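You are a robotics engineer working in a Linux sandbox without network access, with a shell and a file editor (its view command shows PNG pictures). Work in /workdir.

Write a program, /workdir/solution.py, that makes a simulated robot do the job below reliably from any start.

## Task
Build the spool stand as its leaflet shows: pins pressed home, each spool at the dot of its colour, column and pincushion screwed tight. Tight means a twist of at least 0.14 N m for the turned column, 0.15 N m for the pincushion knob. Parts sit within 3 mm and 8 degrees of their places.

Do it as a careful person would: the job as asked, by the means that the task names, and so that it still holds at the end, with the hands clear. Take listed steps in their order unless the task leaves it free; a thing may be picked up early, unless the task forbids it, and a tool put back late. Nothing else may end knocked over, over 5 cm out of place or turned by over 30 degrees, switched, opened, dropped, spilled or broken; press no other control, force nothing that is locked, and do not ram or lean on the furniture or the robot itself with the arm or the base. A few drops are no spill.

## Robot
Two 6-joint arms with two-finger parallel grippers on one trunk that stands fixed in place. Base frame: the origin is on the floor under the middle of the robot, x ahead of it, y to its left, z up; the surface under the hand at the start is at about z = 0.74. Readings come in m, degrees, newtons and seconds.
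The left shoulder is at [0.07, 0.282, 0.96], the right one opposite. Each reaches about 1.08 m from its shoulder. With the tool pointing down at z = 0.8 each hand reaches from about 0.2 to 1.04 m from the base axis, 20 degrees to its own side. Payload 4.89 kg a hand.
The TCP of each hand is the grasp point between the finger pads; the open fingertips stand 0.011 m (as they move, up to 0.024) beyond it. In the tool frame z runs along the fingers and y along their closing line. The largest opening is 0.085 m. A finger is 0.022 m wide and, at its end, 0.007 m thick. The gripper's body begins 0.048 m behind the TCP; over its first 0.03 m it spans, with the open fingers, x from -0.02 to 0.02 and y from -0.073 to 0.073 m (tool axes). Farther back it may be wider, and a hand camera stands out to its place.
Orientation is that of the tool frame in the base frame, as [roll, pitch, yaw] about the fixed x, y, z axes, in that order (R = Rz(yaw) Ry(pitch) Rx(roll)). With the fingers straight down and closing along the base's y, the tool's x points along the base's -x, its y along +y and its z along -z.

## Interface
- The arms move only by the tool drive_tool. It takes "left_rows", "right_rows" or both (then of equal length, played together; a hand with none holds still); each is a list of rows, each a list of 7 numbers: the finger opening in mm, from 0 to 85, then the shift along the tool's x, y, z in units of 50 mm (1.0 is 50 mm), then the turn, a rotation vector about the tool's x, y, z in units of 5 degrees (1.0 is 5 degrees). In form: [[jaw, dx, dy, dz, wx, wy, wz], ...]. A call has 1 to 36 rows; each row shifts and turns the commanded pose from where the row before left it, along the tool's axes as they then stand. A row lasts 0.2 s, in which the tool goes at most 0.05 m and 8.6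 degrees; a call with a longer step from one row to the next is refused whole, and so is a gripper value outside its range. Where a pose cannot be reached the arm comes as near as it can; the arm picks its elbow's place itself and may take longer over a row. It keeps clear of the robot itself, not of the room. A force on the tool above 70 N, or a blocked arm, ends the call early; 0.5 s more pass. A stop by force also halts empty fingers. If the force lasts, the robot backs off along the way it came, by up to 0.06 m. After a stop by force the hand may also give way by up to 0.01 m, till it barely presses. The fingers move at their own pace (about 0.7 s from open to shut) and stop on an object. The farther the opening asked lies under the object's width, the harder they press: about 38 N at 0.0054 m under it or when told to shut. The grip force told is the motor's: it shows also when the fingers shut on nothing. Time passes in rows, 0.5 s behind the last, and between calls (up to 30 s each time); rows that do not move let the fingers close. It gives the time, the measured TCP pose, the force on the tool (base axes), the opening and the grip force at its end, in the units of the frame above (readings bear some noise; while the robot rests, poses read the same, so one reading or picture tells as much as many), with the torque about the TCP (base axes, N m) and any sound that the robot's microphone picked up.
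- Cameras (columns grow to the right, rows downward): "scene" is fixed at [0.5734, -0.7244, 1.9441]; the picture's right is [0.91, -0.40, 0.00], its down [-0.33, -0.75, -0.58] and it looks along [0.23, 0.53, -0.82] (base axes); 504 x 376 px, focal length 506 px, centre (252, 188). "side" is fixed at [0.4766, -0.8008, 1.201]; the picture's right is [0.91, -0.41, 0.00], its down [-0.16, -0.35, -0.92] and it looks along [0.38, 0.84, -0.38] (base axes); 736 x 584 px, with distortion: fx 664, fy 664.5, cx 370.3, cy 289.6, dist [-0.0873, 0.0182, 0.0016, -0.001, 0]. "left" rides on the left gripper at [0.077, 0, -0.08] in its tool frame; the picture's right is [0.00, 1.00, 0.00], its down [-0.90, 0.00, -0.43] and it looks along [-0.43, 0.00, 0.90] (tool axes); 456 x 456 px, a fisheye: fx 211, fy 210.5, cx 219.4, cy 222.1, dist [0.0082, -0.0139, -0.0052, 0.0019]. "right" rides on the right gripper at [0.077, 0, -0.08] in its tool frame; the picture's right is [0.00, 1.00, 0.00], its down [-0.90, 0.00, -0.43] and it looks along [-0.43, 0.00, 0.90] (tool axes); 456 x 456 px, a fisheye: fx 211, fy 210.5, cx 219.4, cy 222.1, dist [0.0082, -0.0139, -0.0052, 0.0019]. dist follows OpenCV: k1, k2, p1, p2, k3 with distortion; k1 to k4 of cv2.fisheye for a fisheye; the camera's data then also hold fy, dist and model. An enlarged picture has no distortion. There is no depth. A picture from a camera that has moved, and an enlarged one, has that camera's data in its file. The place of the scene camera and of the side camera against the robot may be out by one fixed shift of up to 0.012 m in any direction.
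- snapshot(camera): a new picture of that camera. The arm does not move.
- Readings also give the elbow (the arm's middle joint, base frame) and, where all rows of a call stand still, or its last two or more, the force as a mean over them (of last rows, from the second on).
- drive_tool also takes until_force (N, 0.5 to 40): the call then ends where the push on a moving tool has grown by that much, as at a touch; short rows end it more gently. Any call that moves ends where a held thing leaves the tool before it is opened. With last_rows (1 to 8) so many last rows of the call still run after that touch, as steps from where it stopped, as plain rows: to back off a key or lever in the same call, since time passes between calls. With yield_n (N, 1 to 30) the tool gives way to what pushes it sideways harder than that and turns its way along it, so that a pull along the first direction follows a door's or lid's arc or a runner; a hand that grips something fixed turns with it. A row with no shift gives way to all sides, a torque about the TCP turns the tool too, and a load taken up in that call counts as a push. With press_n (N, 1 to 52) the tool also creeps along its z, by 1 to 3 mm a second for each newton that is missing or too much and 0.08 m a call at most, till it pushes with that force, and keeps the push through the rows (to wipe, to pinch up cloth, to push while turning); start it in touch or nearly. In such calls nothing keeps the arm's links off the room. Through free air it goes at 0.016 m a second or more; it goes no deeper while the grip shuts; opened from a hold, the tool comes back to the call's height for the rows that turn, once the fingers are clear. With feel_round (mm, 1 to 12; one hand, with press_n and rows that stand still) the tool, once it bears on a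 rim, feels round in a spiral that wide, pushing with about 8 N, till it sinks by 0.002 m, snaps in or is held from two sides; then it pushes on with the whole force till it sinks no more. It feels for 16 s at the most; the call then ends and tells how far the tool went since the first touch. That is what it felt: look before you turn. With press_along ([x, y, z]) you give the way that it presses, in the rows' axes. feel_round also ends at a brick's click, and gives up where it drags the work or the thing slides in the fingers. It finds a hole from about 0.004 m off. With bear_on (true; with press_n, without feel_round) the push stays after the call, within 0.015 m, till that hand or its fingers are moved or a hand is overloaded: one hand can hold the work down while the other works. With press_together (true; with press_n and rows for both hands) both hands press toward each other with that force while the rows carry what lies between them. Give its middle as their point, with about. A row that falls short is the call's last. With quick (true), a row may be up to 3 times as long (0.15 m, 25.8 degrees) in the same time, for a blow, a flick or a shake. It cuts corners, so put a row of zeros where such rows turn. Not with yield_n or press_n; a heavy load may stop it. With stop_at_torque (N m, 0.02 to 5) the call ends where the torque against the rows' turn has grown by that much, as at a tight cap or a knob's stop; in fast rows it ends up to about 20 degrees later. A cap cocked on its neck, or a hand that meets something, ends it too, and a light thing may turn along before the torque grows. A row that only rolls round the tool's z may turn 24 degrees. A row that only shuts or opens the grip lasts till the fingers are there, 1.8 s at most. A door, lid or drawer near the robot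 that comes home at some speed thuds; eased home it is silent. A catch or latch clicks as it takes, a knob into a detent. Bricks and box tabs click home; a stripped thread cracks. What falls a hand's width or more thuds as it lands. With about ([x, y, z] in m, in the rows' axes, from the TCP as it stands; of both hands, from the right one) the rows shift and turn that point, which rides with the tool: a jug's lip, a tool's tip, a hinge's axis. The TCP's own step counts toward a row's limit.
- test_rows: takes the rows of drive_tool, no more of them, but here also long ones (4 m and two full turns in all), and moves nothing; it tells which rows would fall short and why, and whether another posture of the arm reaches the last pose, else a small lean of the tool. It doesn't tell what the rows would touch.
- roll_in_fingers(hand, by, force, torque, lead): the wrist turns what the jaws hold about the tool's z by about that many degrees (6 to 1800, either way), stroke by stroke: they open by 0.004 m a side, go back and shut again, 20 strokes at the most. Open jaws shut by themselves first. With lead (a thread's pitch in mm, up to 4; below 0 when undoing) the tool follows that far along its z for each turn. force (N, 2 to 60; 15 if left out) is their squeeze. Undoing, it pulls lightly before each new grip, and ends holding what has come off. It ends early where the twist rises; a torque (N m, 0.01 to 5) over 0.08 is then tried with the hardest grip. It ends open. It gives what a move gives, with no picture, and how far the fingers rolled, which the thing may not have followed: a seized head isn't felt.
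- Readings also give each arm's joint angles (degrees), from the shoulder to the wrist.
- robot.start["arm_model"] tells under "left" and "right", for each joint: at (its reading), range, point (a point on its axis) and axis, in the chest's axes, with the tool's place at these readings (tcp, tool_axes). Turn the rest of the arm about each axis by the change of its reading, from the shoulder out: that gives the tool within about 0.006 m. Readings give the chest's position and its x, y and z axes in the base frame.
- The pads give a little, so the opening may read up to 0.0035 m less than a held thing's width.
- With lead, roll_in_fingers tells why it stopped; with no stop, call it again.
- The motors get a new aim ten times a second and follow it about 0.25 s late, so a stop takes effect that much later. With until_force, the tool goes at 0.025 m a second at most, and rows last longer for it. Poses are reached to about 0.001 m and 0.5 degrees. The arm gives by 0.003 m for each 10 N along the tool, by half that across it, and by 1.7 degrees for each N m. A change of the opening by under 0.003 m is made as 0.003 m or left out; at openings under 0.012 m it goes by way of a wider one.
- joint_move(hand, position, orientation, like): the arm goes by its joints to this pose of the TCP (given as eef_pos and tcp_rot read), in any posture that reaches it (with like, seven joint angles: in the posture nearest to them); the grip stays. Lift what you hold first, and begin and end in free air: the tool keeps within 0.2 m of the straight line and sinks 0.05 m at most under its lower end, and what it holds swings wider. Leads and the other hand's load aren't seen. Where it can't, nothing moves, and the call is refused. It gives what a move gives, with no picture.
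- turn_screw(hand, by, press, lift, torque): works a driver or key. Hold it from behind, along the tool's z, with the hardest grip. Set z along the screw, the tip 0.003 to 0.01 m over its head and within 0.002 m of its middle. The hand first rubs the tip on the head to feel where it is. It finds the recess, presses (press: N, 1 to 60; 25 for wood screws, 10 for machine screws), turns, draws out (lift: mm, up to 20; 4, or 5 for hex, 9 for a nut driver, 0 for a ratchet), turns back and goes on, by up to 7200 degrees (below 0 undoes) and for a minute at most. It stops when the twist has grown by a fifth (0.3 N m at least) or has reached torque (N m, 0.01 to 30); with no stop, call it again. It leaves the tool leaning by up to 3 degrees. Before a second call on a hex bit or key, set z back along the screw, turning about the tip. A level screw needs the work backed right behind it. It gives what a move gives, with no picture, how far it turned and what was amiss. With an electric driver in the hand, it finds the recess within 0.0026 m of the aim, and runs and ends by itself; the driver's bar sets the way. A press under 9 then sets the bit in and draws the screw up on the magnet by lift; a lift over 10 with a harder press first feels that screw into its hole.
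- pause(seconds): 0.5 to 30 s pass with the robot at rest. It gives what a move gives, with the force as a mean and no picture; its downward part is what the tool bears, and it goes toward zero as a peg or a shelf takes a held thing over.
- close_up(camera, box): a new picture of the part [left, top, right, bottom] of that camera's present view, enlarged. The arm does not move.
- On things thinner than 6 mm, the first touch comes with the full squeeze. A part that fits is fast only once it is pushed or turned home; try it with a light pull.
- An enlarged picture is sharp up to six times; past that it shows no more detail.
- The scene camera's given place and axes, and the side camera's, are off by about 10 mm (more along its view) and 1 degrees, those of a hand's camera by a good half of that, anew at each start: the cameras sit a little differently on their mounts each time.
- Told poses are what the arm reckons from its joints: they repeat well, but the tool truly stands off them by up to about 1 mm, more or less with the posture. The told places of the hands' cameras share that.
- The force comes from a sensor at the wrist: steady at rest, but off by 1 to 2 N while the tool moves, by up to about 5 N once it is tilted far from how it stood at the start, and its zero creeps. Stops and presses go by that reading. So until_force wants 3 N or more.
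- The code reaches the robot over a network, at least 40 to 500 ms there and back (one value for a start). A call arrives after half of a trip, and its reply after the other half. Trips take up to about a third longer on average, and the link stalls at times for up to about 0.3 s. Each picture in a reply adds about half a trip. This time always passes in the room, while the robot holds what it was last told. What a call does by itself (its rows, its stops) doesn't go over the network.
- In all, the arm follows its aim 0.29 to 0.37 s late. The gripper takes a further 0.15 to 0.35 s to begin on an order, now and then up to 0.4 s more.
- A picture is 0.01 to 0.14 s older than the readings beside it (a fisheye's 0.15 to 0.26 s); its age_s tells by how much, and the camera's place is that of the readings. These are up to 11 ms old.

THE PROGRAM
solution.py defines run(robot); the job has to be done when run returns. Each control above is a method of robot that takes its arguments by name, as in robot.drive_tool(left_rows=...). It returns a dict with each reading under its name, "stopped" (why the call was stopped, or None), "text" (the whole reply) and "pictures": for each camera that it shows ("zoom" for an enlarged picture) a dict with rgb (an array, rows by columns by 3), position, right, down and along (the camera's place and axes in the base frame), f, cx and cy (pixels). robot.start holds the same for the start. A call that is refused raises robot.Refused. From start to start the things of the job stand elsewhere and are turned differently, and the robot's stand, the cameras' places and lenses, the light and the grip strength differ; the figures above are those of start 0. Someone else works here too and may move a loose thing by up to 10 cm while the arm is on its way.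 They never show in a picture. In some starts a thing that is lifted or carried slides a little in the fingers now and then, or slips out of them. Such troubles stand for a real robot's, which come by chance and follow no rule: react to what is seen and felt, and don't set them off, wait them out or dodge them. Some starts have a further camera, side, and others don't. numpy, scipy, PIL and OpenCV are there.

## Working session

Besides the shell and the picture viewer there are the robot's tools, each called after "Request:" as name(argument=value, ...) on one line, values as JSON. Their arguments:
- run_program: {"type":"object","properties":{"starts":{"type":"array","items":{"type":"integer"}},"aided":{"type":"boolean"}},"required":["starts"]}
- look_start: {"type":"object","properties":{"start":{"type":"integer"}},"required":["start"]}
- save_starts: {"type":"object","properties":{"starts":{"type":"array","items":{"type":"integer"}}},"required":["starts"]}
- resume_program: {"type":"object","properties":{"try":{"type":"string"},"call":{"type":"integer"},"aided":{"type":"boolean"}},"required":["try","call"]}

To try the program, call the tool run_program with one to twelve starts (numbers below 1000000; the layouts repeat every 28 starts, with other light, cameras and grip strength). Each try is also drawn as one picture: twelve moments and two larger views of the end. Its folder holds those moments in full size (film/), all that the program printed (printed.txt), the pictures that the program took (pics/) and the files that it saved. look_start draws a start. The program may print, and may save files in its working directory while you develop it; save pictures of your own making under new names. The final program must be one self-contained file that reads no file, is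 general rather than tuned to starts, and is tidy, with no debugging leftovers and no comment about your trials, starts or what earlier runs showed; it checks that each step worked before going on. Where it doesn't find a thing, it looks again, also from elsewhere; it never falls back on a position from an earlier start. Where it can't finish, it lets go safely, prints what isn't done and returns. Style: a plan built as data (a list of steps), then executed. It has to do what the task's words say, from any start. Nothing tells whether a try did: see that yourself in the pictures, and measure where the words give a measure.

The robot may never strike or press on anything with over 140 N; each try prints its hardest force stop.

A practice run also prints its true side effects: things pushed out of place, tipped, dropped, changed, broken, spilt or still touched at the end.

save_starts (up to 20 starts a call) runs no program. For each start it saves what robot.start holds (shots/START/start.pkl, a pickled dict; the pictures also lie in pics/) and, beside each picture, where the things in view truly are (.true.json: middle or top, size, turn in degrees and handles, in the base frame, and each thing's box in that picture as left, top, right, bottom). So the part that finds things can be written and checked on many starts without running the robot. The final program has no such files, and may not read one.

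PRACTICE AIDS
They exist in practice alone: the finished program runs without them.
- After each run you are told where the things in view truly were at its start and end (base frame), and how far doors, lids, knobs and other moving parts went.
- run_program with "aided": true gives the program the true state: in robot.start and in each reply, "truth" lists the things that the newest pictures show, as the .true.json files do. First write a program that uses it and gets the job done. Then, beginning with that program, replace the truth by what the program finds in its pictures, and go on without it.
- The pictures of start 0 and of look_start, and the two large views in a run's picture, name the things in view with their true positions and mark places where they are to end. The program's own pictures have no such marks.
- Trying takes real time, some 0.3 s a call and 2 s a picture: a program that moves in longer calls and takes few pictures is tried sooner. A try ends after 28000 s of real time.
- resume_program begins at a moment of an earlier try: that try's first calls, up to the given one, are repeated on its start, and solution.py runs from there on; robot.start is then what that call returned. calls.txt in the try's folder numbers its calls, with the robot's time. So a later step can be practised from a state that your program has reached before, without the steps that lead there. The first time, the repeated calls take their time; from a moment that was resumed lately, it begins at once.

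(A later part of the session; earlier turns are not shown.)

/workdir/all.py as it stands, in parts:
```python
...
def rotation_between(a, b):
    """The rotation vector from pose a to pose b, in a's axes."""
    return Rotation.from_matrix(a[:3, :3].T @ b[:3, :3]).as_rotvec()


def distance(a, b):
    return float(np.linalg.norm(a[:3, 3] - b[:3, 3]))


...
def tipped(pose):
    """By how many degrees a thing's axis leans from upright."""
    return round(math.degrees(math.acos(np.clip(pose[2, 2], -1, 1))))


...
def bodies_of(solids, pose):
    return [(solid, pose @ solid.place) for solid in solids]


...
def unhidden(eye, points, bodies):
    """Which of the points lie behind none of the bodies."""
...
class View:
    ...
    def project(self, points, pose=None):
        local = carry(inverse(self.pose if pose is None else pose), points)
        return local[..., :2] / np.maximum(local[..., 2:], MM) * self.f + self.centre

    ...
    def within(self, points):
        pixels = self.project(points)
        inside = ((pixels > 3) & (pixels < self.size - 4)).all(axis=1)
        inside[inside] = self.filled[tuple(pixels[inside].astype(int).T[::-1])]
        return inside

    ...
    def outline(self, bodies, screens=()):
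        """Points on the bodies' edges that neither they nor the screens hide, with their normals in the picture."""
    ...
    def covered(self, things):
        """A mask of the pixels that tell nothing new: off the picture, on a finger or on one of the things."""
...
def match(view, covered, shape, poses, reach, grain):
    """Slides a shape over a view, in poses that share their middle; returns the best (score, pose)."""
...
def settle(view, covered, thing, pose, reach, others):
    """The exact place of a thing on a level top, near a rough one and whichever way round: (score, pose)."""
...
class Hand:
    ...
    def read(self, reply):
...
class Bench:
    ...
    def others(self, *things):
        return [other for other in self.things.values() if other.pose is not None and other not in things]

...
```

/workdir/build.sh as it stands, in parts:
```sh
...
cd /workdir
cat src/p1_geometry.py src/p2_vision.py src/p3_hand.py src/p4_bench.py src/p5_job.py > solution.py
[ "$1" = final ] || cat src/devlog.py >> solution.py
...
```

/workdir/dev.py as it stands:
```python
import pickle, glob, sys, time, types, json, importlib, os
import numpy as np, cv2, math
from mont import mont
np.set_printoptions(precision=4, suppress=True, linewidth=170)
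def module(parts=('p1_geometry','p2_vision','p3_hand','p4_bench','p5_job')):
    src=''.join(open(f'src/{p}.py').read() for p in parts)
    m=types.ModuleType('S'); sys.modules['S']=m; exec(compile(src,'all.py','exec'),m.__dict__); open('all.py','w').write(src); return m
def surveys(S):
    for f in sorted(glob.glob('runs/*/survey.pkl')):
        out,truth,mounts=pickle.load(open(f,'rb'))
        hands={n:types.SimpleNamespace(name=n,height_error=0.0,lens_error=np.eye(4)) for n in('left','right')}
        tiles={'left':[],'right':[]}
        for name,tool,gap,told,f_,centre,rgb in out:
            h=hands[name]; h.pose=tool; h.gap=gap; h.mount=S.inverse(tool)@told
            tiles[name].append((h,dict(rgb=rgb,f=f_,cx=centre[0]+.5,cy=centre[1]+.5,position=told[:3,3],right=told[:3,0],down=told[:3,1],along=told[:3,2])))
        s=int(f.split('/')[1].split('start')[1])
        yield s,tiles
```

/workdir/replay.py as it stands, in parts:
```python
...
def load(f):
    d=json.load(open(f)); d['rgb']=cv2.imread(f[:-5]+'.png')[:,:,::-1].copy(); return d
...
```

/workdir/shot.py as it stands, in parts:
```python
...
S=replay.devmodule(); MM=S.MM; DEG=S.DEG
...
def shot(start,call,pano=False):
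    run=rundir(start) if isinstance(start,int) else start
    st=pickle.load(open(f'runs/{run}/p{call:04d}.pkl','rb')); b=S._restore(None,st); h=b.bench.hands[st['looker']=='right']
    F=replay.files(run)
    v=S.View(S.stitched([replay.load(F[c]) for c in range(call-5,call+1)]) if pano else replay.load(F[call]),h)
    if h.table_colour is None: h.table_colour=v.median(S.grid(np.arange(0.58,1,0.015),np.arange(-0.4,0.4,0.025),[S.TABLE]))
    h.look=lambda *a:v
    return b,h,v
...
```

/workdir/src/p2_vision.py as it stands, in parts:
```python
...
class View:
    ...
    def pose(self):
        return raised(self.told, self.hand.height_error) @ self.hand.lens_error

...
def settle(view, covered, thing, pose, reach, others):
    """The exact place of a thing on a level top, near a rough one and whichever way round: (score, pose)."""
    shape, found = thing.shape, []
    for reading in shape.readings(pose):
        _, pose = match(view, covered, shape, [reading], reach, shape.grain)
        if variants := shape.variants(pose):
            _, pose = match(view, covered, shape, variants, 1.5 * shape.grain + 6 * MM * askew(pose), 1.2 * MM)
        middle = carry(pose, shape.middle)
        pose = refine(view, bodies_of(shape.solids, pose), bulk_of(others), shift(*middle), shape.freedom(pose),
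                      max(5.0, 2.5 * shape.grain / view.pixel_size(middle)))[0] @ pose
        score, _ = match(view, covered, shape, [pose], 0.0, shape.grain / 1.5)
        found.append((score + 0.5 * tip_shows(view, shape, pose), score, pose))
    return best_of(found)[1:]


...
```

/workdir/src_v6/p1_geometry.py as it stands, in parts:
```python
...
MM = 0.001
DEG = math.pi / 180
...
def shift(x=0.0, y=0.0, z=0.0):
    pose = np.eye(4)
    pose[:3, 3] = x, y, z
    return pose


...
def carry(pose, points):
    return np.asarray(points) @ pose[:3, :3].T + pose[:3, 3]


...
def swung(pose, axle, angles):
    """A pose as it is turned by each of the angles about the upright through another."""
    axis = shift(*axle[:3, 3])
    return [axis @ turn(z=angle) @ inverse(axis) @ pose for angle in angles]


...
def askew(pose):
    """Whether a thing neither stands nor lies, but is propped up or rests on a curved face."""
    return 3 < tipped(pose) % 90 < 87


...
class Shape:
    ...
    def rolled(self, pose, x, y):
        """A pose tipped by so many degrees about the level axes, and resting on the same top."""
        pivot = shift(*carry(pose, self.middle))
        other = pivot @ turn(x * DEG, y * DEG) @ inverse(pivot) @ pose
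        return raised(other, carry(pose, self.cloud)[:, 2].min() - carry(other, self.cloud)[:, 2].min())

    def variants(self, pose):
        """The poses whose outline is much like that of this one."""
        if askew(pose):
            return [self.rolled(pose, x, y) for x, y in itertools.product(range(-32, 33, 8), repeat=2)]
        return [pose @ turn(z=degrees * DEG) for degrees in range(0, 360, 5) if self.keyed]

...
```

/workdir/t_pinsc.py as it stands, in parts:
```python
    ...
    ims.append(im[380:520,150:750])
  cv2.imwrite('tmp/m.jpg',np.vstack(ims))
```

```bash
cd /workdir && export OMP_NUM_THREADS=1 && cat shot.py && cat t_close.py && cat t_hov.py && python - <<'E'
import re
p='src/p1_geometry.py'; s=open(p).read()
old='''            return [self.rolled(pose, x, y) for x, y in itertools.product(range(-32, 33, 8), repeat=2)]
'''
new=old+'''        if abs(pose[2, 2]) < 0.7:
            return swung(pose, shift(*carry(pose, self.middle)), np.arange(-12, 13, 2) * DEG)
'''
assert old in s; open(p,'w').write(s.replace(old,new))
p='src/p2_vision.py'; s=open(p).read()
old='1.5 * shape.grain + 6 * MM * askew(pose), 1.2 * MM)'
new='1.5 * shape.grain + 6 * MM * (not shape.keyed), 1.2 * MM)'
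assert old in s; open(p,'w').write(s.replace(old,new))
E
./build.sh && time python t_pinsc.py
```

```text
"""Exact replay of a picture with the state that the program had when it took it."""
from dev import *; import replay, re, functools
S=replay.devmodule(); MM=S.MM; DEG=S.DEG
def rundir(start): return sorted(glob.glob(f'runs/*_start{start}'))[-1][5:]
def shot(start,call,pano=False):
    run=rundir(start) if isinstance(start,int) else start
    st=pickle.load(open(f'runs/{run}/p{call:04d}.pkl','rb')); b=S._restore(None,st); h=b.bench.hands[st['looker']=='right']
    F=replay.files(run)
    v=S.View(S.stitched([replay.load(F[c]) for c in range(call-5,call+1)]) if pano else replay.load(F[call]),h)
    if h.table_colour is None: h.table_colour=v.median(S.grid(np.arange(0.58,1,0.015),np.arange(-0.4,0.4,0.025),[S.TABLE]))
    h.look=lambda *a:v
    return b,h,v
def lines(pattern,batch='012'):
    for d in sorted(glob.glob(f'runs/{batch}_start*')):
        for l in open(d+'/log.txt'):
            m=re.match(r'\[(\d+) \d+s\] +(.*)',l)
            if m and (q:=re.match(pattern,m[2])): yield d[5:],int(m[1]),q
from shot import *
seen=set(); cases=[]
for bt in ('013','015','016','017'):
    prev=None
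    for r,c,q in lines(r'recognise (\w+ spool|knob) (\S+) ?(.*)',bt):
        for cc in (c,):
            name=q[1]
            if glob.glob(f"runs/{r}/v{cc:04d}_set_{name.replace(' ','')}.jpg") and (r,cc,name) not in seen and (r[-3:]!='526' or cc<420): seen.add((r,cc,name)); cases.append((r,cc,name,q[3]))
for run,call,name,res in cases[int(sys.argv[1])::2]:
    try: b,h,v=shot(run,call)
    except Exception as e: print(run,call,'no state'); continue
    t=b.bench.things[name]; t.lose(); t0=time.time()
    f=sorted(b.bench.findings([v],t,True),key=lambda e:-e[0])
    print(run,call,name,f'{time.time()-t0:.0f}s',' | '.join(f"{s:.2f} {(S.carry(p,t.shape.middle)*1000).round().astype(int).tolist()} {S.tipped(p)}" for s,p in f[:4]),'<<',res[-45:],flush=True)
from shot import *
import collections
seen=set(); out=collections.defaultdict(list)
for run,call,q in lines(r'settle (.*?) score (\S+) .* at \[(.*?)\] truth-est \[(.*?)\]',*sys.argv[1:]):
    if (run,call) in seen or call<58 or q[1]=='base' and call<62: continue
    seen.add((run,call)); truth=(np.array(q[3].split(),float)+np.array(q[4].split(),float))*MM
    b,h,v=shot(run,call); t=b.bench.things[q[1]]
    sc,p=S.settle(v,v.covered([]),t,t.pose,.014,b.bench.others(t)); err=(truth-S.carry(p,[0,0,t.shape.height/2]))/MM
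    extra=''
    if 'spool' in t.name:
        wrong=max(S.settle(v,v.covered([]),o,p,.003,[])[0] for o in b.bench.things.values() if 'spool' in o.name and o is not t); out['wrong colour'].append(wrong)
    if t.name=='column' and S.tipped(p)>45: extra=[round(float(S.tip_shows(v,t.shape,r)),2) for r in t.shape.readings(p)]
    if np.abs(err).max()>2 or sc<.48 or extra: print(run,call,t.name,round(sc,2),'old',q[2],err.round(1),extra,flush=True)
    if np.abs(err).max()<5: out[t.name.split()[0]].append(sc)
for k,x in out.items(): print(k,len(x),np.percentile(x,[0,50,100]).round(2))
1996 solution.py
112 0.61 [0.6141 0.3594 0.7421] 59.57249080567484 ['brass hue 48 sat 0.49 light -0.82 like 0.52'] 0.00027531854368564835 0.0012520391530684361
   grain 0.4 0.63 0.64   grain 0.6 0.65 0.62   grain 0.85 0.63 0.63   grain 1.3 0.63 0.71
132 0.6 [0.6144 0.3594 0.7423] 59.58787088181925 ['brass hue 48 sat 0.49 light -0.81 like 0.51'] 0.0002767781305345495 0.0012520391530684361
   grain 0.4 0.61 0.61   grain 0.6 0.62 0.66   grain 0.85 0.64 0.62   grain 1.3 0.63 0.68
168 0.68 [0.6139 0.3596 0.7421] 59.57370353126892 ['brass hue 47 sat 0.50 light -0.95 like 0.60'] 0.0002771510511495584 0.0012520391530684361
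   grain 0.4 0.67 0.67   grain 0.6 0.69 0.69   grain 0.85 0.66 0.71   grain 1.3 0.66 0.69
real	0m6.758s
user	0m5.871s
sys	0m0.264s
```

```bash
cd /workdir && export OMP_NUM_THREADS=1 && (timeout 550 python t_close.py 0 > tmp/c0.txt 2>&1 &  timeout 550 python t_hov.py 019 > tmp/h0.txt 2>&1; wait); cut -c1-230 tmp/c0.txt; echo; cut -c1-150 tmp/h0.txt
```

```text
015_start401 484 knob 8s 0.70 [896, -267, 759] 154 | 0.69 [896, -267, 759] 153 | 0.69 [896, -267, 759] 153 | 0.69 [896, -267, 759] 154 << ] tipped 180 truth-est [2.1 2.  1. ] tilt 154
015_start401 540 knob 7s 0.56 [608, -181, 760] 123 | 0.55 [608, -181, 760] 123 | 0.55 [608, -181, 760] 123 | 0.47 [607, -180, 763] 90 << ped 90 truth-est [-14.2  -4.5  -3.6] tilt 122
015_start401 582 knob 8s 0.57 [608, -181, 760] 123 | 0.55 [608, -181, 760] 123 | 0.55 [608, -181, 760] 123 | 0.48 [607, -181, 763] 90 << ped 90 truth-est [-14.2  -4.6  -3.9] tilt 122
015_start401 624 knob 7s 0.56 [608, -181, 760] 123 | 0.56 [608, -181, 760] 123 | 0.56 [608, -181, 760] 123 | 0.56 [608, -181, 760] 123 << ped 90 truth-est [-14.1  -4.   -3.9] tilt 122
017_start509 322 yellow spool 2s 0.65 [747, -190, 765] 0 | 0.65 [747, -190, 765] 0 << 90.5  764.5] tipped 0 truth-est [0.1 0.5 0.5]
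017_start510 320 green spool 2s 0.68 [787, -338, 765] 0 | 0.68 [787, -338, 765] 0 << 38.4  764.9] tipped 0 truth-est [0.8 0.4 0.1]
017_start511 431 pink spool 2s 0.61 [699, -53, 789] 0 | 0.15 [698, -54, 786] 78 << .6 789.3] tipped 0 truth-est [-0.4 -0.4 -0.3]
017_start526 370 yellow spool 6s 0.41 [776, -175, 769] 46 | 0.40 [776, -175, 769] 46 | 0.28 [782, -170, 756] 90 | 0.28 [781, -174, 756] 90 << 
017_start526 408 yellow spool 5s 0.55 [775, -172, 768] 52 | 0.55 [775, -172, 769] 52 | 0.36 [781, -172, 755] 90 | 0.26 [782, -165, 765] 0 << 
017_start527 319 red spool 6s 0.68 [1133, -106, 754] 90 | 0.66 [1131, -105, 758] 89 | 0.66 [1133, -106, 754] 90 | 0.59 [1133, -106, 755] 90 <<  tipped 90 truth-est [-0.6  0.3 -0.7] tilt 90
017_start529 330 red spool 2s 0.73 [826, -292, 765] 0 | 0.73 [826, -292, 765] 0 << 6  764.6] tipped 0 truth-est [ 0.5 -0.4  0.4]
017_start531 367 pink spool 4s 0.77 [753, -128, 765] 0 | 0.53 [767, -121, 769] 42 | 0.25 [764, -116, 769] 45 << 8  764.8] tipped 0 truth-est [-0.  -0.2  0.2]
```

```bash
cd /workdir && cat tmp/h0.txt | head; grep -h -m5 -E "settle|sight " runs/019_start606/log.txt | cut -c1-250; cat src/devlog.py
```

```text
[19 55s]   settle base score 0.78 moved [ 0.6  1.  -3.3] at [704.8  65.6 756. ] 
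[21 61s]   settle base score 0.76 moved [-1.7 -0.3 -2.2] at [698.9  65.2 756.9] 
[23 67s]   settle base score 0.73 moved [ 1.8  0.8 -2.2] at [694.6  63.4 751.1] 
[25 74s]   settle base score 0.80 moved [-1.  -0.4  0.2] at [696.8  54.2 753.5] 
[27 80s]   settle base score 0.77 moved [ 1.  -0.1  0.4] at [703.5  56.5 757.8] 


# ---------------------------------------------------------------- development logging (not in the final program)
import time as _time, traceback as _tb, pickle as _pickle
np.set_printoptions(precision=1, suppress=True, linewidth=250)
_log = open("log.txt", "w", buffering=1)
_state = dict(call=0, t=0.0, truth=[], pic=0, builder=None)
def L(*a): print(f"[{_state['call']} {_state['t']:.0f}s]", *a, file=_log)
class _Robot:
    def __init__(s, r): s.r, s.start, s.Refused = r, r.start, r.Refused
    def __getattr__(s, name):
        def call(**k):
            _state['call'] += 1
            r = getattr(s.r, name)(**k)
            _state['t'] = r.get('t', _state['t'])
            if r.get('truth'): _state['truth'] = r['truth']
            if name == 'drive_tool':
                h = 'left' if 'left_rows' in k else 'right'; rows = k[h + '_rows']
                o = {a: (round(b, 2) if isinstance(b, float) else b) for a, b in k.items() if not a.endswith('rows') and a != 'press_along'}
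                extra = {a: b for a, b in r.items() if a not in s.start and a not in ('truth',) and 'allow' not in a and 'mean force' not in a}
                if o or r['stopped'] or extra or len(rows) <= 6:
                    L(f"    {h[0]} n{len(rows)}", o or '', np.array(r[h + '_eef_pos']) * 1000, 'roll', r[h + '_joint angles'][6], 'F', np.array(r.get(h + '_mean force', r[h + '_ft_force'])), 'Tz', r[h + '_ft_torque'][2], 'gap', round(r[h + '_finger_gap'] * 1000, 1), 'gf', r[h + '_grip_force'], (r['stopped'] or '')[:130], extra or '')
            return r
        return call
def _overlay(view, thing, pose, name, others=()):
    k = 2 if view.size.max() < 700 else 1
    im = cv2.resize(view.rgb.astype(np.uint8)[:, :, ::-1], None, fx=k, fy=k, interpolation=cv2.INTER_CUBIC)
    p, _ = view.outline(bodies_of(thing.shape.solids, pose), [*view.fingers, *bulk_of(others)])
    for q in view.project(p):
        x, y = np.round((q + .5) * k - .5).astype(int)
        if 0 <= y < im.shape[0] and 0 <= x < im.shape[1]: im[y:y + k, x:x + k] = (255, 255, 0)
    cv2.imwrite(f"v{_state['call']:04d}_{name}_{thing.name.replace(' ', '')}.jpg", im, [cv2.IMWRITE_JPEG_QUALITY, 88])
def _truth(thing, pose=None):
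    pose = thing.pose if pose is None else pose
    key = dict(knob='pincushion', pin='spool pin', bobbin='full bobbin').get(thing.name.split()[0], thing.name.split()[0] + (' quilt' if 'spool' in thing.name else ''))
    c = [((np.array(t['centre']) - carry(pose, [0, 0, thing.shape.height / 2])) * 1000, t) for t in _state['truth'] if key in t['name']]
    if not c: return ''
    d, t = min(c, key=lambda e: np.linalg.norm(e[0]))
    return f"truth-est {d}" + (f" yaw {t['yaw']} est {heading(pose[:, 0]) / DEG:.1f}" if thing.shape.keyed else '') + (f" tilt {t['tilt']}" if t['tilt'] else '')
def _wrap(owner, name, before=None, after=None):
    f = getattr(owner, name); static = isinstance(vars(owner)[name], staticmethod)
    def g(*a, **k):
        memo = before(*a, **k) if before else None
        r = f(*a, **k)
        if after: after(r, memo, *a, **k)
        return r
    setattr(owner, name, staticmethod(g) if static else g)
_refine = refine
def refine(*a, **k):
    r = _refine(*a, **k); _state['share'] = r[1]
    return r
def _moved(thing, old):
    ref = thing.host.pose if isinstance(thing.host, Hand) else np.eye(4)
    d = ref[:3, :3].T @ (thing.middle - carry(old, thing.shape.middle)) * 1000
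    w = ref[:3, :3].T @ old[:3, :3] @ rotation_between(old, thing.pose) / DEG
    return f"moved {d} turned {w} at {thing.middle * 1000}"
def _after_fit(r, old, bench, view, thing, *a, **k):
    held = isinstance(thing.host, Hand)
    L(f"  fit {thing.name}{' in hand' * held} share {_state['share']:.2f}", _moved(thing, _state['held'] if held else old), _truth(thing))
    _overlay(view, thing, thing.pose, 'fit', bench.others(thing))
_wrap(Bench, 'fit', lambda b, v, t, *a, **k: t.pose, _after_fit)
_wrap(Builder, 'sight_load', lambda b, h: _state.update(held=h.load.pose))
_settle = settle
def settle(view, covered, thing, pose, reach, others):
    score, new = _settle(view, covered, thing, pose, reach, others)
    if view.size.max() < 700:
        L(f"  settle {thing.name} score {score:.2f} moved {(new - pose)[:3, 3] * 1000} at {carry(new, thing.shape.middle) * 1000}", _truth(thing, new))
        _overlay(view, thing, new, 'set')
    return score, new
_wrap(Bench, 'recognise', None, lambda r, m, b, views, t, anew: L(f"  recognise {t.name} {r[0]:.2f}", '' if r[1] is None else f"{carry(r[1], t.shape.middle) * 1000} tipped {tipped(r[1])} {_truth(t, r[1])}"))
_wrap(Hand, 'panorama', None, lambda v, m, h: cv2.imwrite(f"v{_state['call']:04d}_pano.jpg", v.rgb.astype(np.uint8)[::-1, ::-1, ::-1]))
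_wrap(Bench, 'calibrate', None, lambda r, m, b, h: L('calibrated', h.name, h.lens_error[:3, 3] * 1000, rotation_between(np.eye(4), h.lens_error) / DEG * 10, round(h.height_error * 1000, 2), b.things['base'].pose[:3, 3] * 1000))
_HAND = ('height_error', 'lens_error', 'table_colour', 'force_zero', 'torque_zero', 'aim', 'pose', 'opening', 'gap', 'roll', 'mount', 'parked', 'force', 'torque', 'heard', 'arrivals')
def _dump(b, fresh, prefix='s', ahead=0):
    st = dict(step=_state.get('step', 0), fresh=fresh, things={n: (t.host and t.host.name, t.seat, t.fast, t.upset) for n, t in b.bench.things.items()},
              hands={h.name: dict({k: getattr(h, k) for k in _HAND}, load=h.load and h.load.name, grasp=h.grasp and dict(vars(h.grasp)),
                                  fisheye=dict(f=h.fisheye['f'], cx=h.fisheye['cx'], cy=h.fisheye['cy'], rgb=range(456))) for h in b.bench.hands})
    _pickle.dump(dict(st, looker=_state.get('looker')), open(f"{prefix}{_state['call'] + ahead:04d}.pkl", 'wb'))
_wrap(Hand, 'look', lambda h, *a: (_state.update(looker=h.name), _dump(_state['builder'], True, 'p', 1)))
_wrap(Hand, 'panorama', lambda h: (_state.update(looker=h.name), _dump(_state['builder'], True, 'p', 6)))
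def _restore(robot, st):
    b = Builder.__new__(Builder); bench = b.bench = Bench.__new__(Bench); bench.hands = []
    bench.things = {name: Thing(name, shape) for name, shape in THINGS.items()}
    bench.detours = itertools.cycle(25 * MM * circle(7)[[4, 1, 5, 2, 6, 3, 0]])
    for name, side in (('left', 1), ('right', -1)):
        h = Hand.__new__(Hand); vars(h).update(st['hands'][name], robot=robot, name=name, side=side)
        h.load, h.grasp = h.load and bench.things[h.load], h.grasp and Grasp(**h.grasp); bench.hands.append(h)
    hosts = dict(bench.things, left=bench.hands[0], right=bench.hands[1])
    for n, (host, seat, fast, *upset) in st['things'].items():
        t = bench.things[n]; t.host, t.seat, t.fast, t.upset = host and hosts[host], seat, fast, any(upset)
    b.calibrated = set(bench.hands); bench.sides = [-0.44, 0.44] + [t.pose[1, 3] for t in bench.others()]
    return b
_wrap(Builder, 'attempt', lambda b, step, fresh: _state.update(builder=b, step=[s is step for s in PLAN].index(True)))
_wrap(Builder, 'perform', lambda b, s: (L('STEP', s.part), _dump(b, True)))
_wrap(Builder, 'prepare', lambda b: (L('PREPARE'), _dump(b, False)))
_wrap(Builder, 'take', lambda b, m: L(' take', m.thing.name, m.hand.name, 'slant', m.grasp.slant, 'for', m.step.joint, b.bench.seat_of(m.step)[:3, 3] * 1000))
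_wrap(Builder, 'release', lambda b, h, pose, host: L(' release', h.load.name, 'at', pose[:3, 3] * 1000))
_wrap(Builder, 'caught', None, lambda r, m, h: L('   caught', r, h.force))
def _left(r, m, b, mv):
    if _state.get('left') != _state['call']: L('      left', round(r * 1000, 1))
    _state['left'] = _state['call']
_wrap(Builder, 'left_to_go', None, _left)
_init = Trouble.__init__
def _trouble(s, *a): L('TROUBLE', *a); _init(s, *a)
Trouble.__init__ = _trouble
_DROPS = {}
def _traced(name):
    f = getattr(Builder, name)
    def g(*a):
        try: return f(*a)
        except Trouble: raise
        except Exception: L('EXCEPTION', _tb.format_exc()); raise
    setattr(Builder, name, g)
_traced('perform'); _traced('prepare')
_drive = Hand.drive
def _drive_dropping(hand, poses, *a, **k):
    poses = list(poses)
    if hand.load and hand.load.name in _DROPS and len(poses) > 6 and not a and not k:
        n = int(len(poses) * _DROPS.pop(hand.load.name)); L('INJECTED DROP', hand.load.name)
        _drive(hand, poses[:n], rest=0); hand.opening = hand.gap + 15 * MM; _drive(hand, poses[n:n + 1], rest=3); hand.opening = 0.0
        return _drive(hand, [], rest=1)
    return _drive(hand, poses, *a, **k)
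Hand.drive = _drive_dropping
_run, _RESUME, _INJECT = run, None, 0
def run(robot):
    t = _time.time()
    if _INJECT:
        rng = np.random.default_rng(int(abs(robot.start['left_eef_pos'][1]) * 1e4))
        pool = [s.part for s in PLAN[1:]]
        for name in rng.choice(pool, _INJECT, replace=False): _DROPS[str(name)] = rng.uniform(0.15, 0.9)
        L('will drop', _DROPS)
    try:
        if _RESUME:
            st = _pickle.loads(__import__('base64').b64decode(_RESUME[1])); _state['call'] = _RESUME[0]
            b = _restore(_Robot(robot), st)
            for k, step in list(enumerate(PLAN))[st['step']:_RESUME[2]]:
                if not b.attempt(step, fresh=st['fresh'] or k > st['step']): print('Not done', step.part); break
            b.withdraw()
        else: _run(_Robot(robot))
    except Exception: L(_tb.format_exc()); print(_tb.format_exc()[-700:])
    L('END real', round(_time.time() - t), 'cpu', round(_time.process_time()))
_wrap(Builder, 'check_heading', None, lambda r, m, b, h, s: L(' aligned', round(heading(b.bench.things['deck'].seat[:, 0]) / DEG, 1)))
```

```bash
cd /workdir && export OMP_NUM_THREADS=1 && cat > t_sight.py <<'E'
from shot import *
import collections
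cases=[]
for bt in sys.argv[2:]:
  for d in sorted(glob.glob(f'runs/{bt}_start*')):
    name=None
    for l in open(d+'/log.txt'):
        m=re.match(r'\[(\d+) \d+s\] +(.*)',l)
        if not m: continue
        if q:=re.match(r'take (.*?) (left|right) slant',m[2]): name=q[1]
        elif m[2].startswith(('TROUBLE','fit','release')): name=None
        elif name and (q:=re.match(r'settle (.*?) score (\S+)',m[2])) and q[1]==name:
            cases.append((d[5:],int(m[1]),name,float(q[2]))); name=None
n=0
for run,call,name,old in cases:
    try: st=pickle.load(open(f'runs/{run}/p{call:04d}.pkl','rb'))
    except Exception: continue
    if not st['things'][name][3]: continue
    n+=1
    if n%2!=int(sys.argv[1]): continue
    b,h,v=shot(run,call); t=b.bench.things[name]; o=b.bench.others(t)
    sc,p=S.settle(v,v.covered([]),t,t.pose,.014,o)
    pts,_=v.outline(S.bodies_of(t.shape.solids,p)); seen=(v.within(pts)&S.unhidden(v.eye,pts,v.fingers)).mean()
    print(run,call,name,'tip',S.tipped(p),f'old {old:.2f} new {sc:.2f} seen {seen:.2f} moved {S.distance(p,t.pose)*1000:.1f} turned {np.linalg.norm(S.rotation_between(p,t.pose))/DEG:.1f}',flush=True)
E
(timeout 560 python t_sight.py 0 015 017 019 020 021 022 > tmp/s0.txt 2>&1 &  timeout 560 python t_sight.py 1 015 017 019 020 021 022 > tmp/s1.txt 2>&1; wait); cat tmp/s0.txt tmp/s1.txt | sort -k9 | cut -c1-150
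```

```text
             ~~~~^^^^^^^^^^^^^^
             ~~~~^^^^^^^^^^^^^^
    for l in open(d+'/log.txt'):
    for l in open(d+'/log.txt'):
  File "/workdir/t_sight.py", line 7, in <module>
  File "/workdir/t_sight.py", line 7, in <module>
Traceback (most recent call last):
Traceback (most recent call last):
FileNotFoundError: [Errno 2] No such file or directory: 'runs/020_start605/log.txt'
FileNotFoundError: [Errno 2] No such file or directory: 'runs/020_start605/log.txt'
```

```bash
cd /workdir && export OMP_NUM_THREADS=1 && sed -i "s#  for d in sorted(glob.glob(f'runs/{bt}_start\*')):#  for d in [x[:-8] for x in sorted(glob.glob(f'runs/{bt}_start*/log.txt'))]:#" t_sight.py
(timeout 560 python t_sight.py 0 015 017 019 020 021 022 > tmp/s0.txt 2>&1 &  timeout 560 python t_sight.py 1 015 017 019 020 021 022 > tmp/s1.txt 2>&1; wait); cat tmp/s0.txt tmp/s1.txt | awk '{for(i=1;i<=NF;i++) if($i=="new") print $(i+1), $0}' | sort | cut -c6-150
```

```text
017_start531 70 column tip 90 old 0.27 new 0.27 seen 0.69 moved 102.7 turned 168.2
022_start609 170 column tip 90 old 0.29 new 0.29 seen 0.66 moved 1.6 turned 0.3
017_start530 211 pin 2 tip 90 old 0.36 new 0.32 seen 1.00 moved 0.5 turned 2.2
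015_start401 542 knob tip 90 old 0.08 new 0.34 seen 1.00 moved 7.6 turned 0.5
017_start528 324 pin 4 tip 90 old 0.44 new 0.34 seen 1.00 moved 6.9 turned 2.4
017_start530 234 pin 2 tip 90 old 0.36 new 0.36 seen 1.00 moved 0.2 turned 0.7
015_start401 584 knob tip 90 old 0.09 new 0.37 seen 1.00 moved 8.2 turned 13.9
015_start401 626 knob tip 90 old 0.09 new 0.37 seen 1.00 moved 6.7 turned 6.0
017_start528 61 column tip 90 old 0.51 new 0.40 seen 1.00 moved 4.3 turned 0.0
015_start401 563 knob tip 90 old 0.09 new 0.41 seen 1.00 moved 4.0 turned 9.8
017_start530 257 pin 2 tip 90 old 0.41 new 0.41 seen 1.00 moved 0.5 turned 1.3
015_start401 521 knob tip 90 old 0.38 new 0.42 seen 1.00 moved 11.6 turned 1.1
015_start401 605 knob tip 90 old 0.10 new 0.42 seen 1.00 moved 2.8 turned 9.3
017_start528 303 pin 4 tip 90 old 0.34 new 0.42 seen 1.00 moved 7.7 turned 1.7
017_start511 313 pin 5 tip 90 old 0.43 new 0.43 seen 1.00 moved 2.1 turned 1.7
017_start511 256 pin 5 tip 90 old 0.37 new 0.44 seen 1.00 moved 1.8 turned 1.0
017_start525 337 pin 4 tip 90 old 0.46 new 0.44 seen 1.00 moved 6.7 turned 2.0
017_start509 92 column tip 90 old 0.45 new 0.45 seen 0.85 moved 0.3 turned 0.0
019_start604 70 column tip 90 old 0.40 new 0.45 seen 0.89 moved 3.4 turned 0.1
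015_start401 486 knob tip 180 old 0.36 new 0.46 seen 1.00 moved 2.7 turned 0.0
015_start401 507 knob tip 180 old 0.44 new 0.46 seen 1.00 moved 2.5 turned 0.0
017_start528 675 bobbin 2 tip 0 old 0.47 new 0.47 seen 1.00 moved 0.4 turned 0.0
017_start529 291 pin 5 tip 90 old 0.47 new 0.47 seen 1.00 moved 1.0 turned 1.1
017_start509 388 blue spool tip 90 old 0.47 new 0.48 seen 0.55 moved 0.8 turned 0.3
017_start510 83 column tip 90 old 0.45 new 0.48 seen 0.93 moved 2.2 turned 0.1
017_start529 262 pin 5 tip 0 old 0.48 new 0.48 seen 1.00 moved 0.6 turned 0.0
017_start508 226 pin 4 tip 0 old 0.49 new 0.49 seen 1.00 moved 0.4 turned 0.0
017_start526 70 column tip 90 old 0.49 new 0.49 seen 0.86 moved 2.5 turned 0.1
019_start606 284 pin 4 tip 90 old 0.42 new 0.49 seen 1.00 moved 0.3 turned 0.9
017_start511 593 bobbin 1 tip 0 old 0.52 new 0.52 seen 1.00 moved 0.1 turned 0.0
017_start524 492 bobbin 2 tip 0 old 0.52 new 0.52 seen 1.00 moved 0.6 turned 0.0
019_start600 71 column tip 90 old 0.52 new 0.52 seen 1.00 moved 0.4 turned 0.1
017_start528 237 pin 3 tip 90 old 0.51 new 0.54 seen 1.00 moved 1.5 turned 0.0
019_start603 101 column tip 0 old 0.54 new 0.54 seen 1.00 moved 0.9 turned 0.0
021_start529 88 column tip 90 old 0.51 new 0.54 seen 1.00 moved 2.0 turned 0.0
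017_start509 60 column tip 90 old 0.55 new 0.55 seen 1.00 moved 2.5 turned 0.2
019_start605 85 column tip 90 old 0.50 new 0.55 seen 1.00 moved 1.8 turned 0.2
019_start606 116 column tip 0 old 0.55 new 0.55 seen 1.00 moved 0.5 turned 0.0
017_start527 101 column tip 90 old 0.56 new 0.56 seen 0.83 moved 0.7 turned 0.0
017_start509 105 column tip 90 old 0.52 new 0.57 seen 1.00 moved 1.9 turned 0.2
017_start511 61 column tip 90 old 0.60 new 0.57 seen 1.00 moved 2.0 turned 0.2
017_start511 76 column tip 90 old 0.56 new 0.57 seen 0.95 moved 2.6 turned 0.1
017_start530 70 column tip 90 old 0.57 new 0.57 seen 1.00 moved 1.1 turned 0.1
017_start530 83 column tip 0 old 0.57 new 0.57 seen 1.00 moved 0.5 turned 0.0
017_start531 92 column tip 90 old 0.58 new 0.57 seen 1.00 moved 1.6 turned 0.0
019_start602 70 column tip 90 old 0.57 new 0.57 seen 0.81 moved 2.4 turned 0.3
019_start607 114 column tip 90 old 0.55 new 0.57 seen 0.95 moved 1.0 turned 0.3
017_start508 74 column tip 0 old 0.59 new 0.59 seen 1.00 moved 1.9 turned 0.0
017_start529 75 column tip 90 old 0.60 new 0.59 seen 1.00 moved 2.4 turned 0.4
019_start525 112 column tip 0 old 0.59 new 0.59 seen 1.00 moved 1.0 turned 0.0
017_start526 98 column tip 0 old 0.60 new 0.60 seen 1.00 moved 0.4 turned 0.0
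017_start529 61 column tip 90 old 0.59 new 0.60 seen 1.00 moved 4.5 turned 0.4
019_start525 98 column tip 90 old 0.60 new 0.60 seen 1.00 moved 3.4 turned 0.4
019_start601 132 column tip 90 old 0.60 new 0.60 seen 1.00 moved 2.4 turned 1.4
019_start608 403 deck tip 0 old 0.60 new 0.60 seen 1.00 moved 0.3 turned 0.0
021_start529 102 column tip 0 old 0.60 new 0.60 seen 1.00 moved 0.5 turned 0.0
017_start524 70 column tip 0 old 0.61 new 0.61 seen 1.00 moved 3.2 turned 0.0
017_start525 100 column tip 90 old 0.64 new 0.61 seen 1.00 moved 2.5 turned 0.4
017_start528 75 column tip 0 old 0.61 new 0.61 seen 1.00 moved 1.5 turned 0.0
019_start529 75 column tip 90 old 0.61 new 0.61 seen 1.00 moved 5.8 turned 0.0
019_start601 146 column tip 0 old 0.61 new 0.61 seen 1.00 moved 0.6 turned 0.0
019_start602 84 column tip 0 old 0.61 new 0.61 seen 1.00 moved 1.4 turned 0.0
019_start603 87 column tip 90 old 0.62 new 0.61 seen 0.77 moved 3.0 turned 0.3
019_start605 99 column tip 0 old 0.61 new 0.61 seen 1.00 moved 1.2 turned 0.0
019_start607 85 column tip 90 old 0.59 new 0.61 seen 1.00 moved 3.3 turned 0.1
019_start609 98 column tip 90 old 0.62 new 0.61 seen 1.00 moved 3.4 turned 0.2
017_start510 419 knob tip 0 old 0.62 new 0.62 seen 1.00 moved 0.4 turned 0.0
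017_start526 266 pin 4 tip 90 old 0.62 new 0.62 seen 1.00 moved 0.2 turned 0.1
019_start600 85 column tip 0 old 0.62 new 0.62 seen 1.00 moved 1.1 turned 0.0
019_start604 84 column tip 0 old 0.62 new 0.62 seen 1.00 moved 0.3 turned 0.0
019_start606 102 column tip 90 old 0.58 new 0.62 seen 0.93 moved 3.0 turned 0.1
019_start606 88 column tip 90 old 0.62 new 0.62 seen 1.00 moved 4.0 turned 1.9
019_start607 71 column tip 90 old 0.62 new 0.62 seen 1.00 moved 1.9 turned 0.1
017_start528 337 pin 4 tip 90 old 0.63 new 0.63 seen 1.00 moved 1.0 turned 0.5
017_start529 332 red spool tip 0 old 0.63 new 0.63 seen 1.00 moved 0.2 turned 0.0
017_start531 106 column tip 0 old 0.63 new 0.63 seen 1.00 moved 0.1 turned 0.0
019_start525 84 column tip 90 old 0.63 new 0.63 seen 1.00 moved 2.3 turned 0.0
019_start606 61 column tip 90 old 0.63 new 0.63 seen 1.00 moved 0.8 turned 0.2
019_start609 112 column tip 0 old 0.63 new 0.63 seen 1.00 moved 0.6 turned 0.0
021_start529 74 column tip 90 old 0.64 new 0.63 seen 1.00 moved 2.5 turned 0.4
017_start525 114 column tip 0 old 0.64 new 0.64 seen 1.00 moved 0.4 turned 0.0
017_start525 408 red spool tip 90 old 0.64 new 0.64 seen 0.95 moved 1.8 turned 0.2
017_start525 85 column tip 90 old 0.64 new 0.64 seen 1.00 moved 2.4 turned 0.1
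017_start531 449 knob tip 0 old 0.64 new 0.64 seen 1.00 moved 0.2 turned 0.0
019_start529 61 column tip 90 old 0.64 new 0.64 seen 1.00 moved 2.6 turned 0.4
017_start509 119 column tip 0 old 0.65 new 0.65 seen 1.00 moved 1.7 turned 0.0
017_start511 90 column tip 0 old 0.65 new 0.65 seen 1.00 moved 0.3 turned 0.0
017_start527 128 column tip 0 old 0.65 new 0.65 seen 1.00 moved 1.5 turned 0.0
017_start529 89 column tip 0 old 0.65 new 0.65 seen 1.00 moved 1.1 turned 0.0
019_start529 89 column tip 0 old 0.65 new 0.65 seen 1.00 moved 0.8 turned 0.0
019_start607 330 red spool tip 90 old 0.65 new 0.65 seen 1.00 moved 0.7 turned 0.2
019_start608 103 column tip 0 old 0.65 new 0.65 seen 1.00 moved 1.5 turned 0.0
017_start510 97 column tip 0 old 0.66 new 0.66 seen 1.00 moved 0.8 turned 0.0
017_start526 84 column tip 90 old 0.66 new 0.66 seen 0.91 moved 2.6 turned 0.1
019_start607 128 column tip 0 old 0.66 new 0.66 seen 1.00 moved 0.5 turned 0.0
019_start607 615 thimble tip 0 old 0.66 new 0.66 seen 1.00 moved 0.3 turned 0.0
017_start508 60 column tip 90 old 0.67 new 0.67 seen 1.00 moved 1.7 turned 0.2
017_start527 114 column tip 90 old 0.67 new 0.67 seen 0.94 moved 11.3 turned 0.4
017_start528 251 pin 3 tip 90 old 0.67 new 0.67 seen 1.00 moved 1.5 turned 1.2
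019_start604 416 knob tip 0 old 0.67 new 0.67 seen 1.00 moved 0.4 turned 0.0
019_start605 71 column tip 90 old 0.67 new 0.67 seen 1.00 moved 1.8 turned 0.1
019_start609 84 column tip 90 old 0.68 new 0.68 seen 1.00 moved 1.4 turned 0.1
017_start529 467 knob tip 0 old 0.70 new 0.70 seen 1.00 moved 0.5 turned 0.0
019_start601 494 deck tip 0 old 0.70 new 0.70 seen 1.00 moved 0.2 turned 0.1
017_start524 101 column tip 0 old 0.71 new 0.71 seen 1.00 moved 0.5 turned 0.0
017_start530 453 deck tip 0 old 0.71 new 0.71 seen 0.98 moved 0.3 turned 0.0
017_start531 462 knob tip 0 old 0.71 new 0.71 seen 1.00 moved 0.5 turned 0.0
017_start528 477 pink spool tip 90 old 0.73 new 0.73 seen 1.00 moved 1.1 turned 0.1
019_start601 466 deck tip 0 old 0.73 new 0.73 seen 1.00 moved 0.4 turned 0.1
019_start604 403 knob tip 0 old 0.73 new 0.73 seen 1.00 moved 0.5 turned 0.0
019_start607 343 red spool tip 0 old 0.73 new 0.73 seen 1.00 moved 1.3 turned 0.0
019_start609 376 blue spool tip 0 old 0.74 new 0.74 seen 1.00 moved 0.5 turned 0.0
017_start509 324 yellow spool tip 0 old 0.75 new 0.75 seen 1.00 moved 0.8 turned 0.0
019_start601 439 deck tip 0 old 0.75 new 0.75 seen 1.00 moved 0.5 turned 0.0
017_start509 401 blue spool tip 0 old 0.76 new 0.76 seen 1.00 moved 1.3 turned 0.0
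017_start528 490 pink spool tip 0 old 0.76 new 0.76 seen 1.00 moved 0.8 turned 0.0
017_start531 369 pink spool tip 0 old 0.76 new 0.76 seen 1.00 moved 0.5 turned 0.0
017_start510 322 green spool tip 0 old 0.77 new 0.77 seen 1.00 moved 0.5 turned 0.0
019_start529 363 pink spool tip 0 old 0.77 new 0.77 seen 1.00 moved 0.4 turned 0.0
019_start609 363 blue spool tip 0 old 0.77 new 0.77 seen 1.00 moved 0.4 turned 0.0
```

```bash
cd /workdir && export OMP_NUM_THREADS=1 && cat > t_ov.py <<'E'
from shot import *
ims=[]
for a in sys.argv[1:]:
    run,call,name=a.split(':'); call=int(call); name=name.replace('_',' ')
    b,h,v=shot(run,call); t=b.bench.things[name]; o=b.bench.others(t)
    sc,p=S.settle(v,v.covered([]),t,t.pose,.014,o)
    im=v.rgb.astype(np.uint8)[:,:,::-1].copy(); k=480/max(im.shape[:2]); im=cv2.resize(im,None,fx=k,fy=k,interpolation=cv2.INTER_CUBIC)
    for P,c in ((p,(255,255,0)),):
        pts,_=v.outline(S.bodies_of(t.shape.solids,P),v.fingers)
        for q in v.project(pts):
            x,y=((q+.5)*k).astype(int)
            if 0<=y<im.shape[0] and 0<=x<im.shape[1]: im[y,x]=c
    c=np.zeros((480,480,3),np.uint8); c[:im.shape[0],:im.shape[1]]=im[:480,:480]
    cv2.putText(c,f'{run[-3:]}:{call} {name} {sc:.2f}',(5,18),0,.6,(0,0,255),2); ims.append(c)
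while len(ims)%3: ims.append(0*ims[0])
cv2.imwrite('tmp/m.jpg',np.vstack([np.hstack(ims[i:i+3]) for i in range(0,len(ims),3)]),[1,90])
E
python t_ov.py 017_start530:211:pin_2 017_start530:234:pin_2 017_start528:324:pin_4 017_start528:303:pin_4 017_start528:61:column 017_start511:313:pin_5 017_start511:256:pin_5 017_start525:337:pin_4 022_start609:170:column
```

```text
(no output)
```

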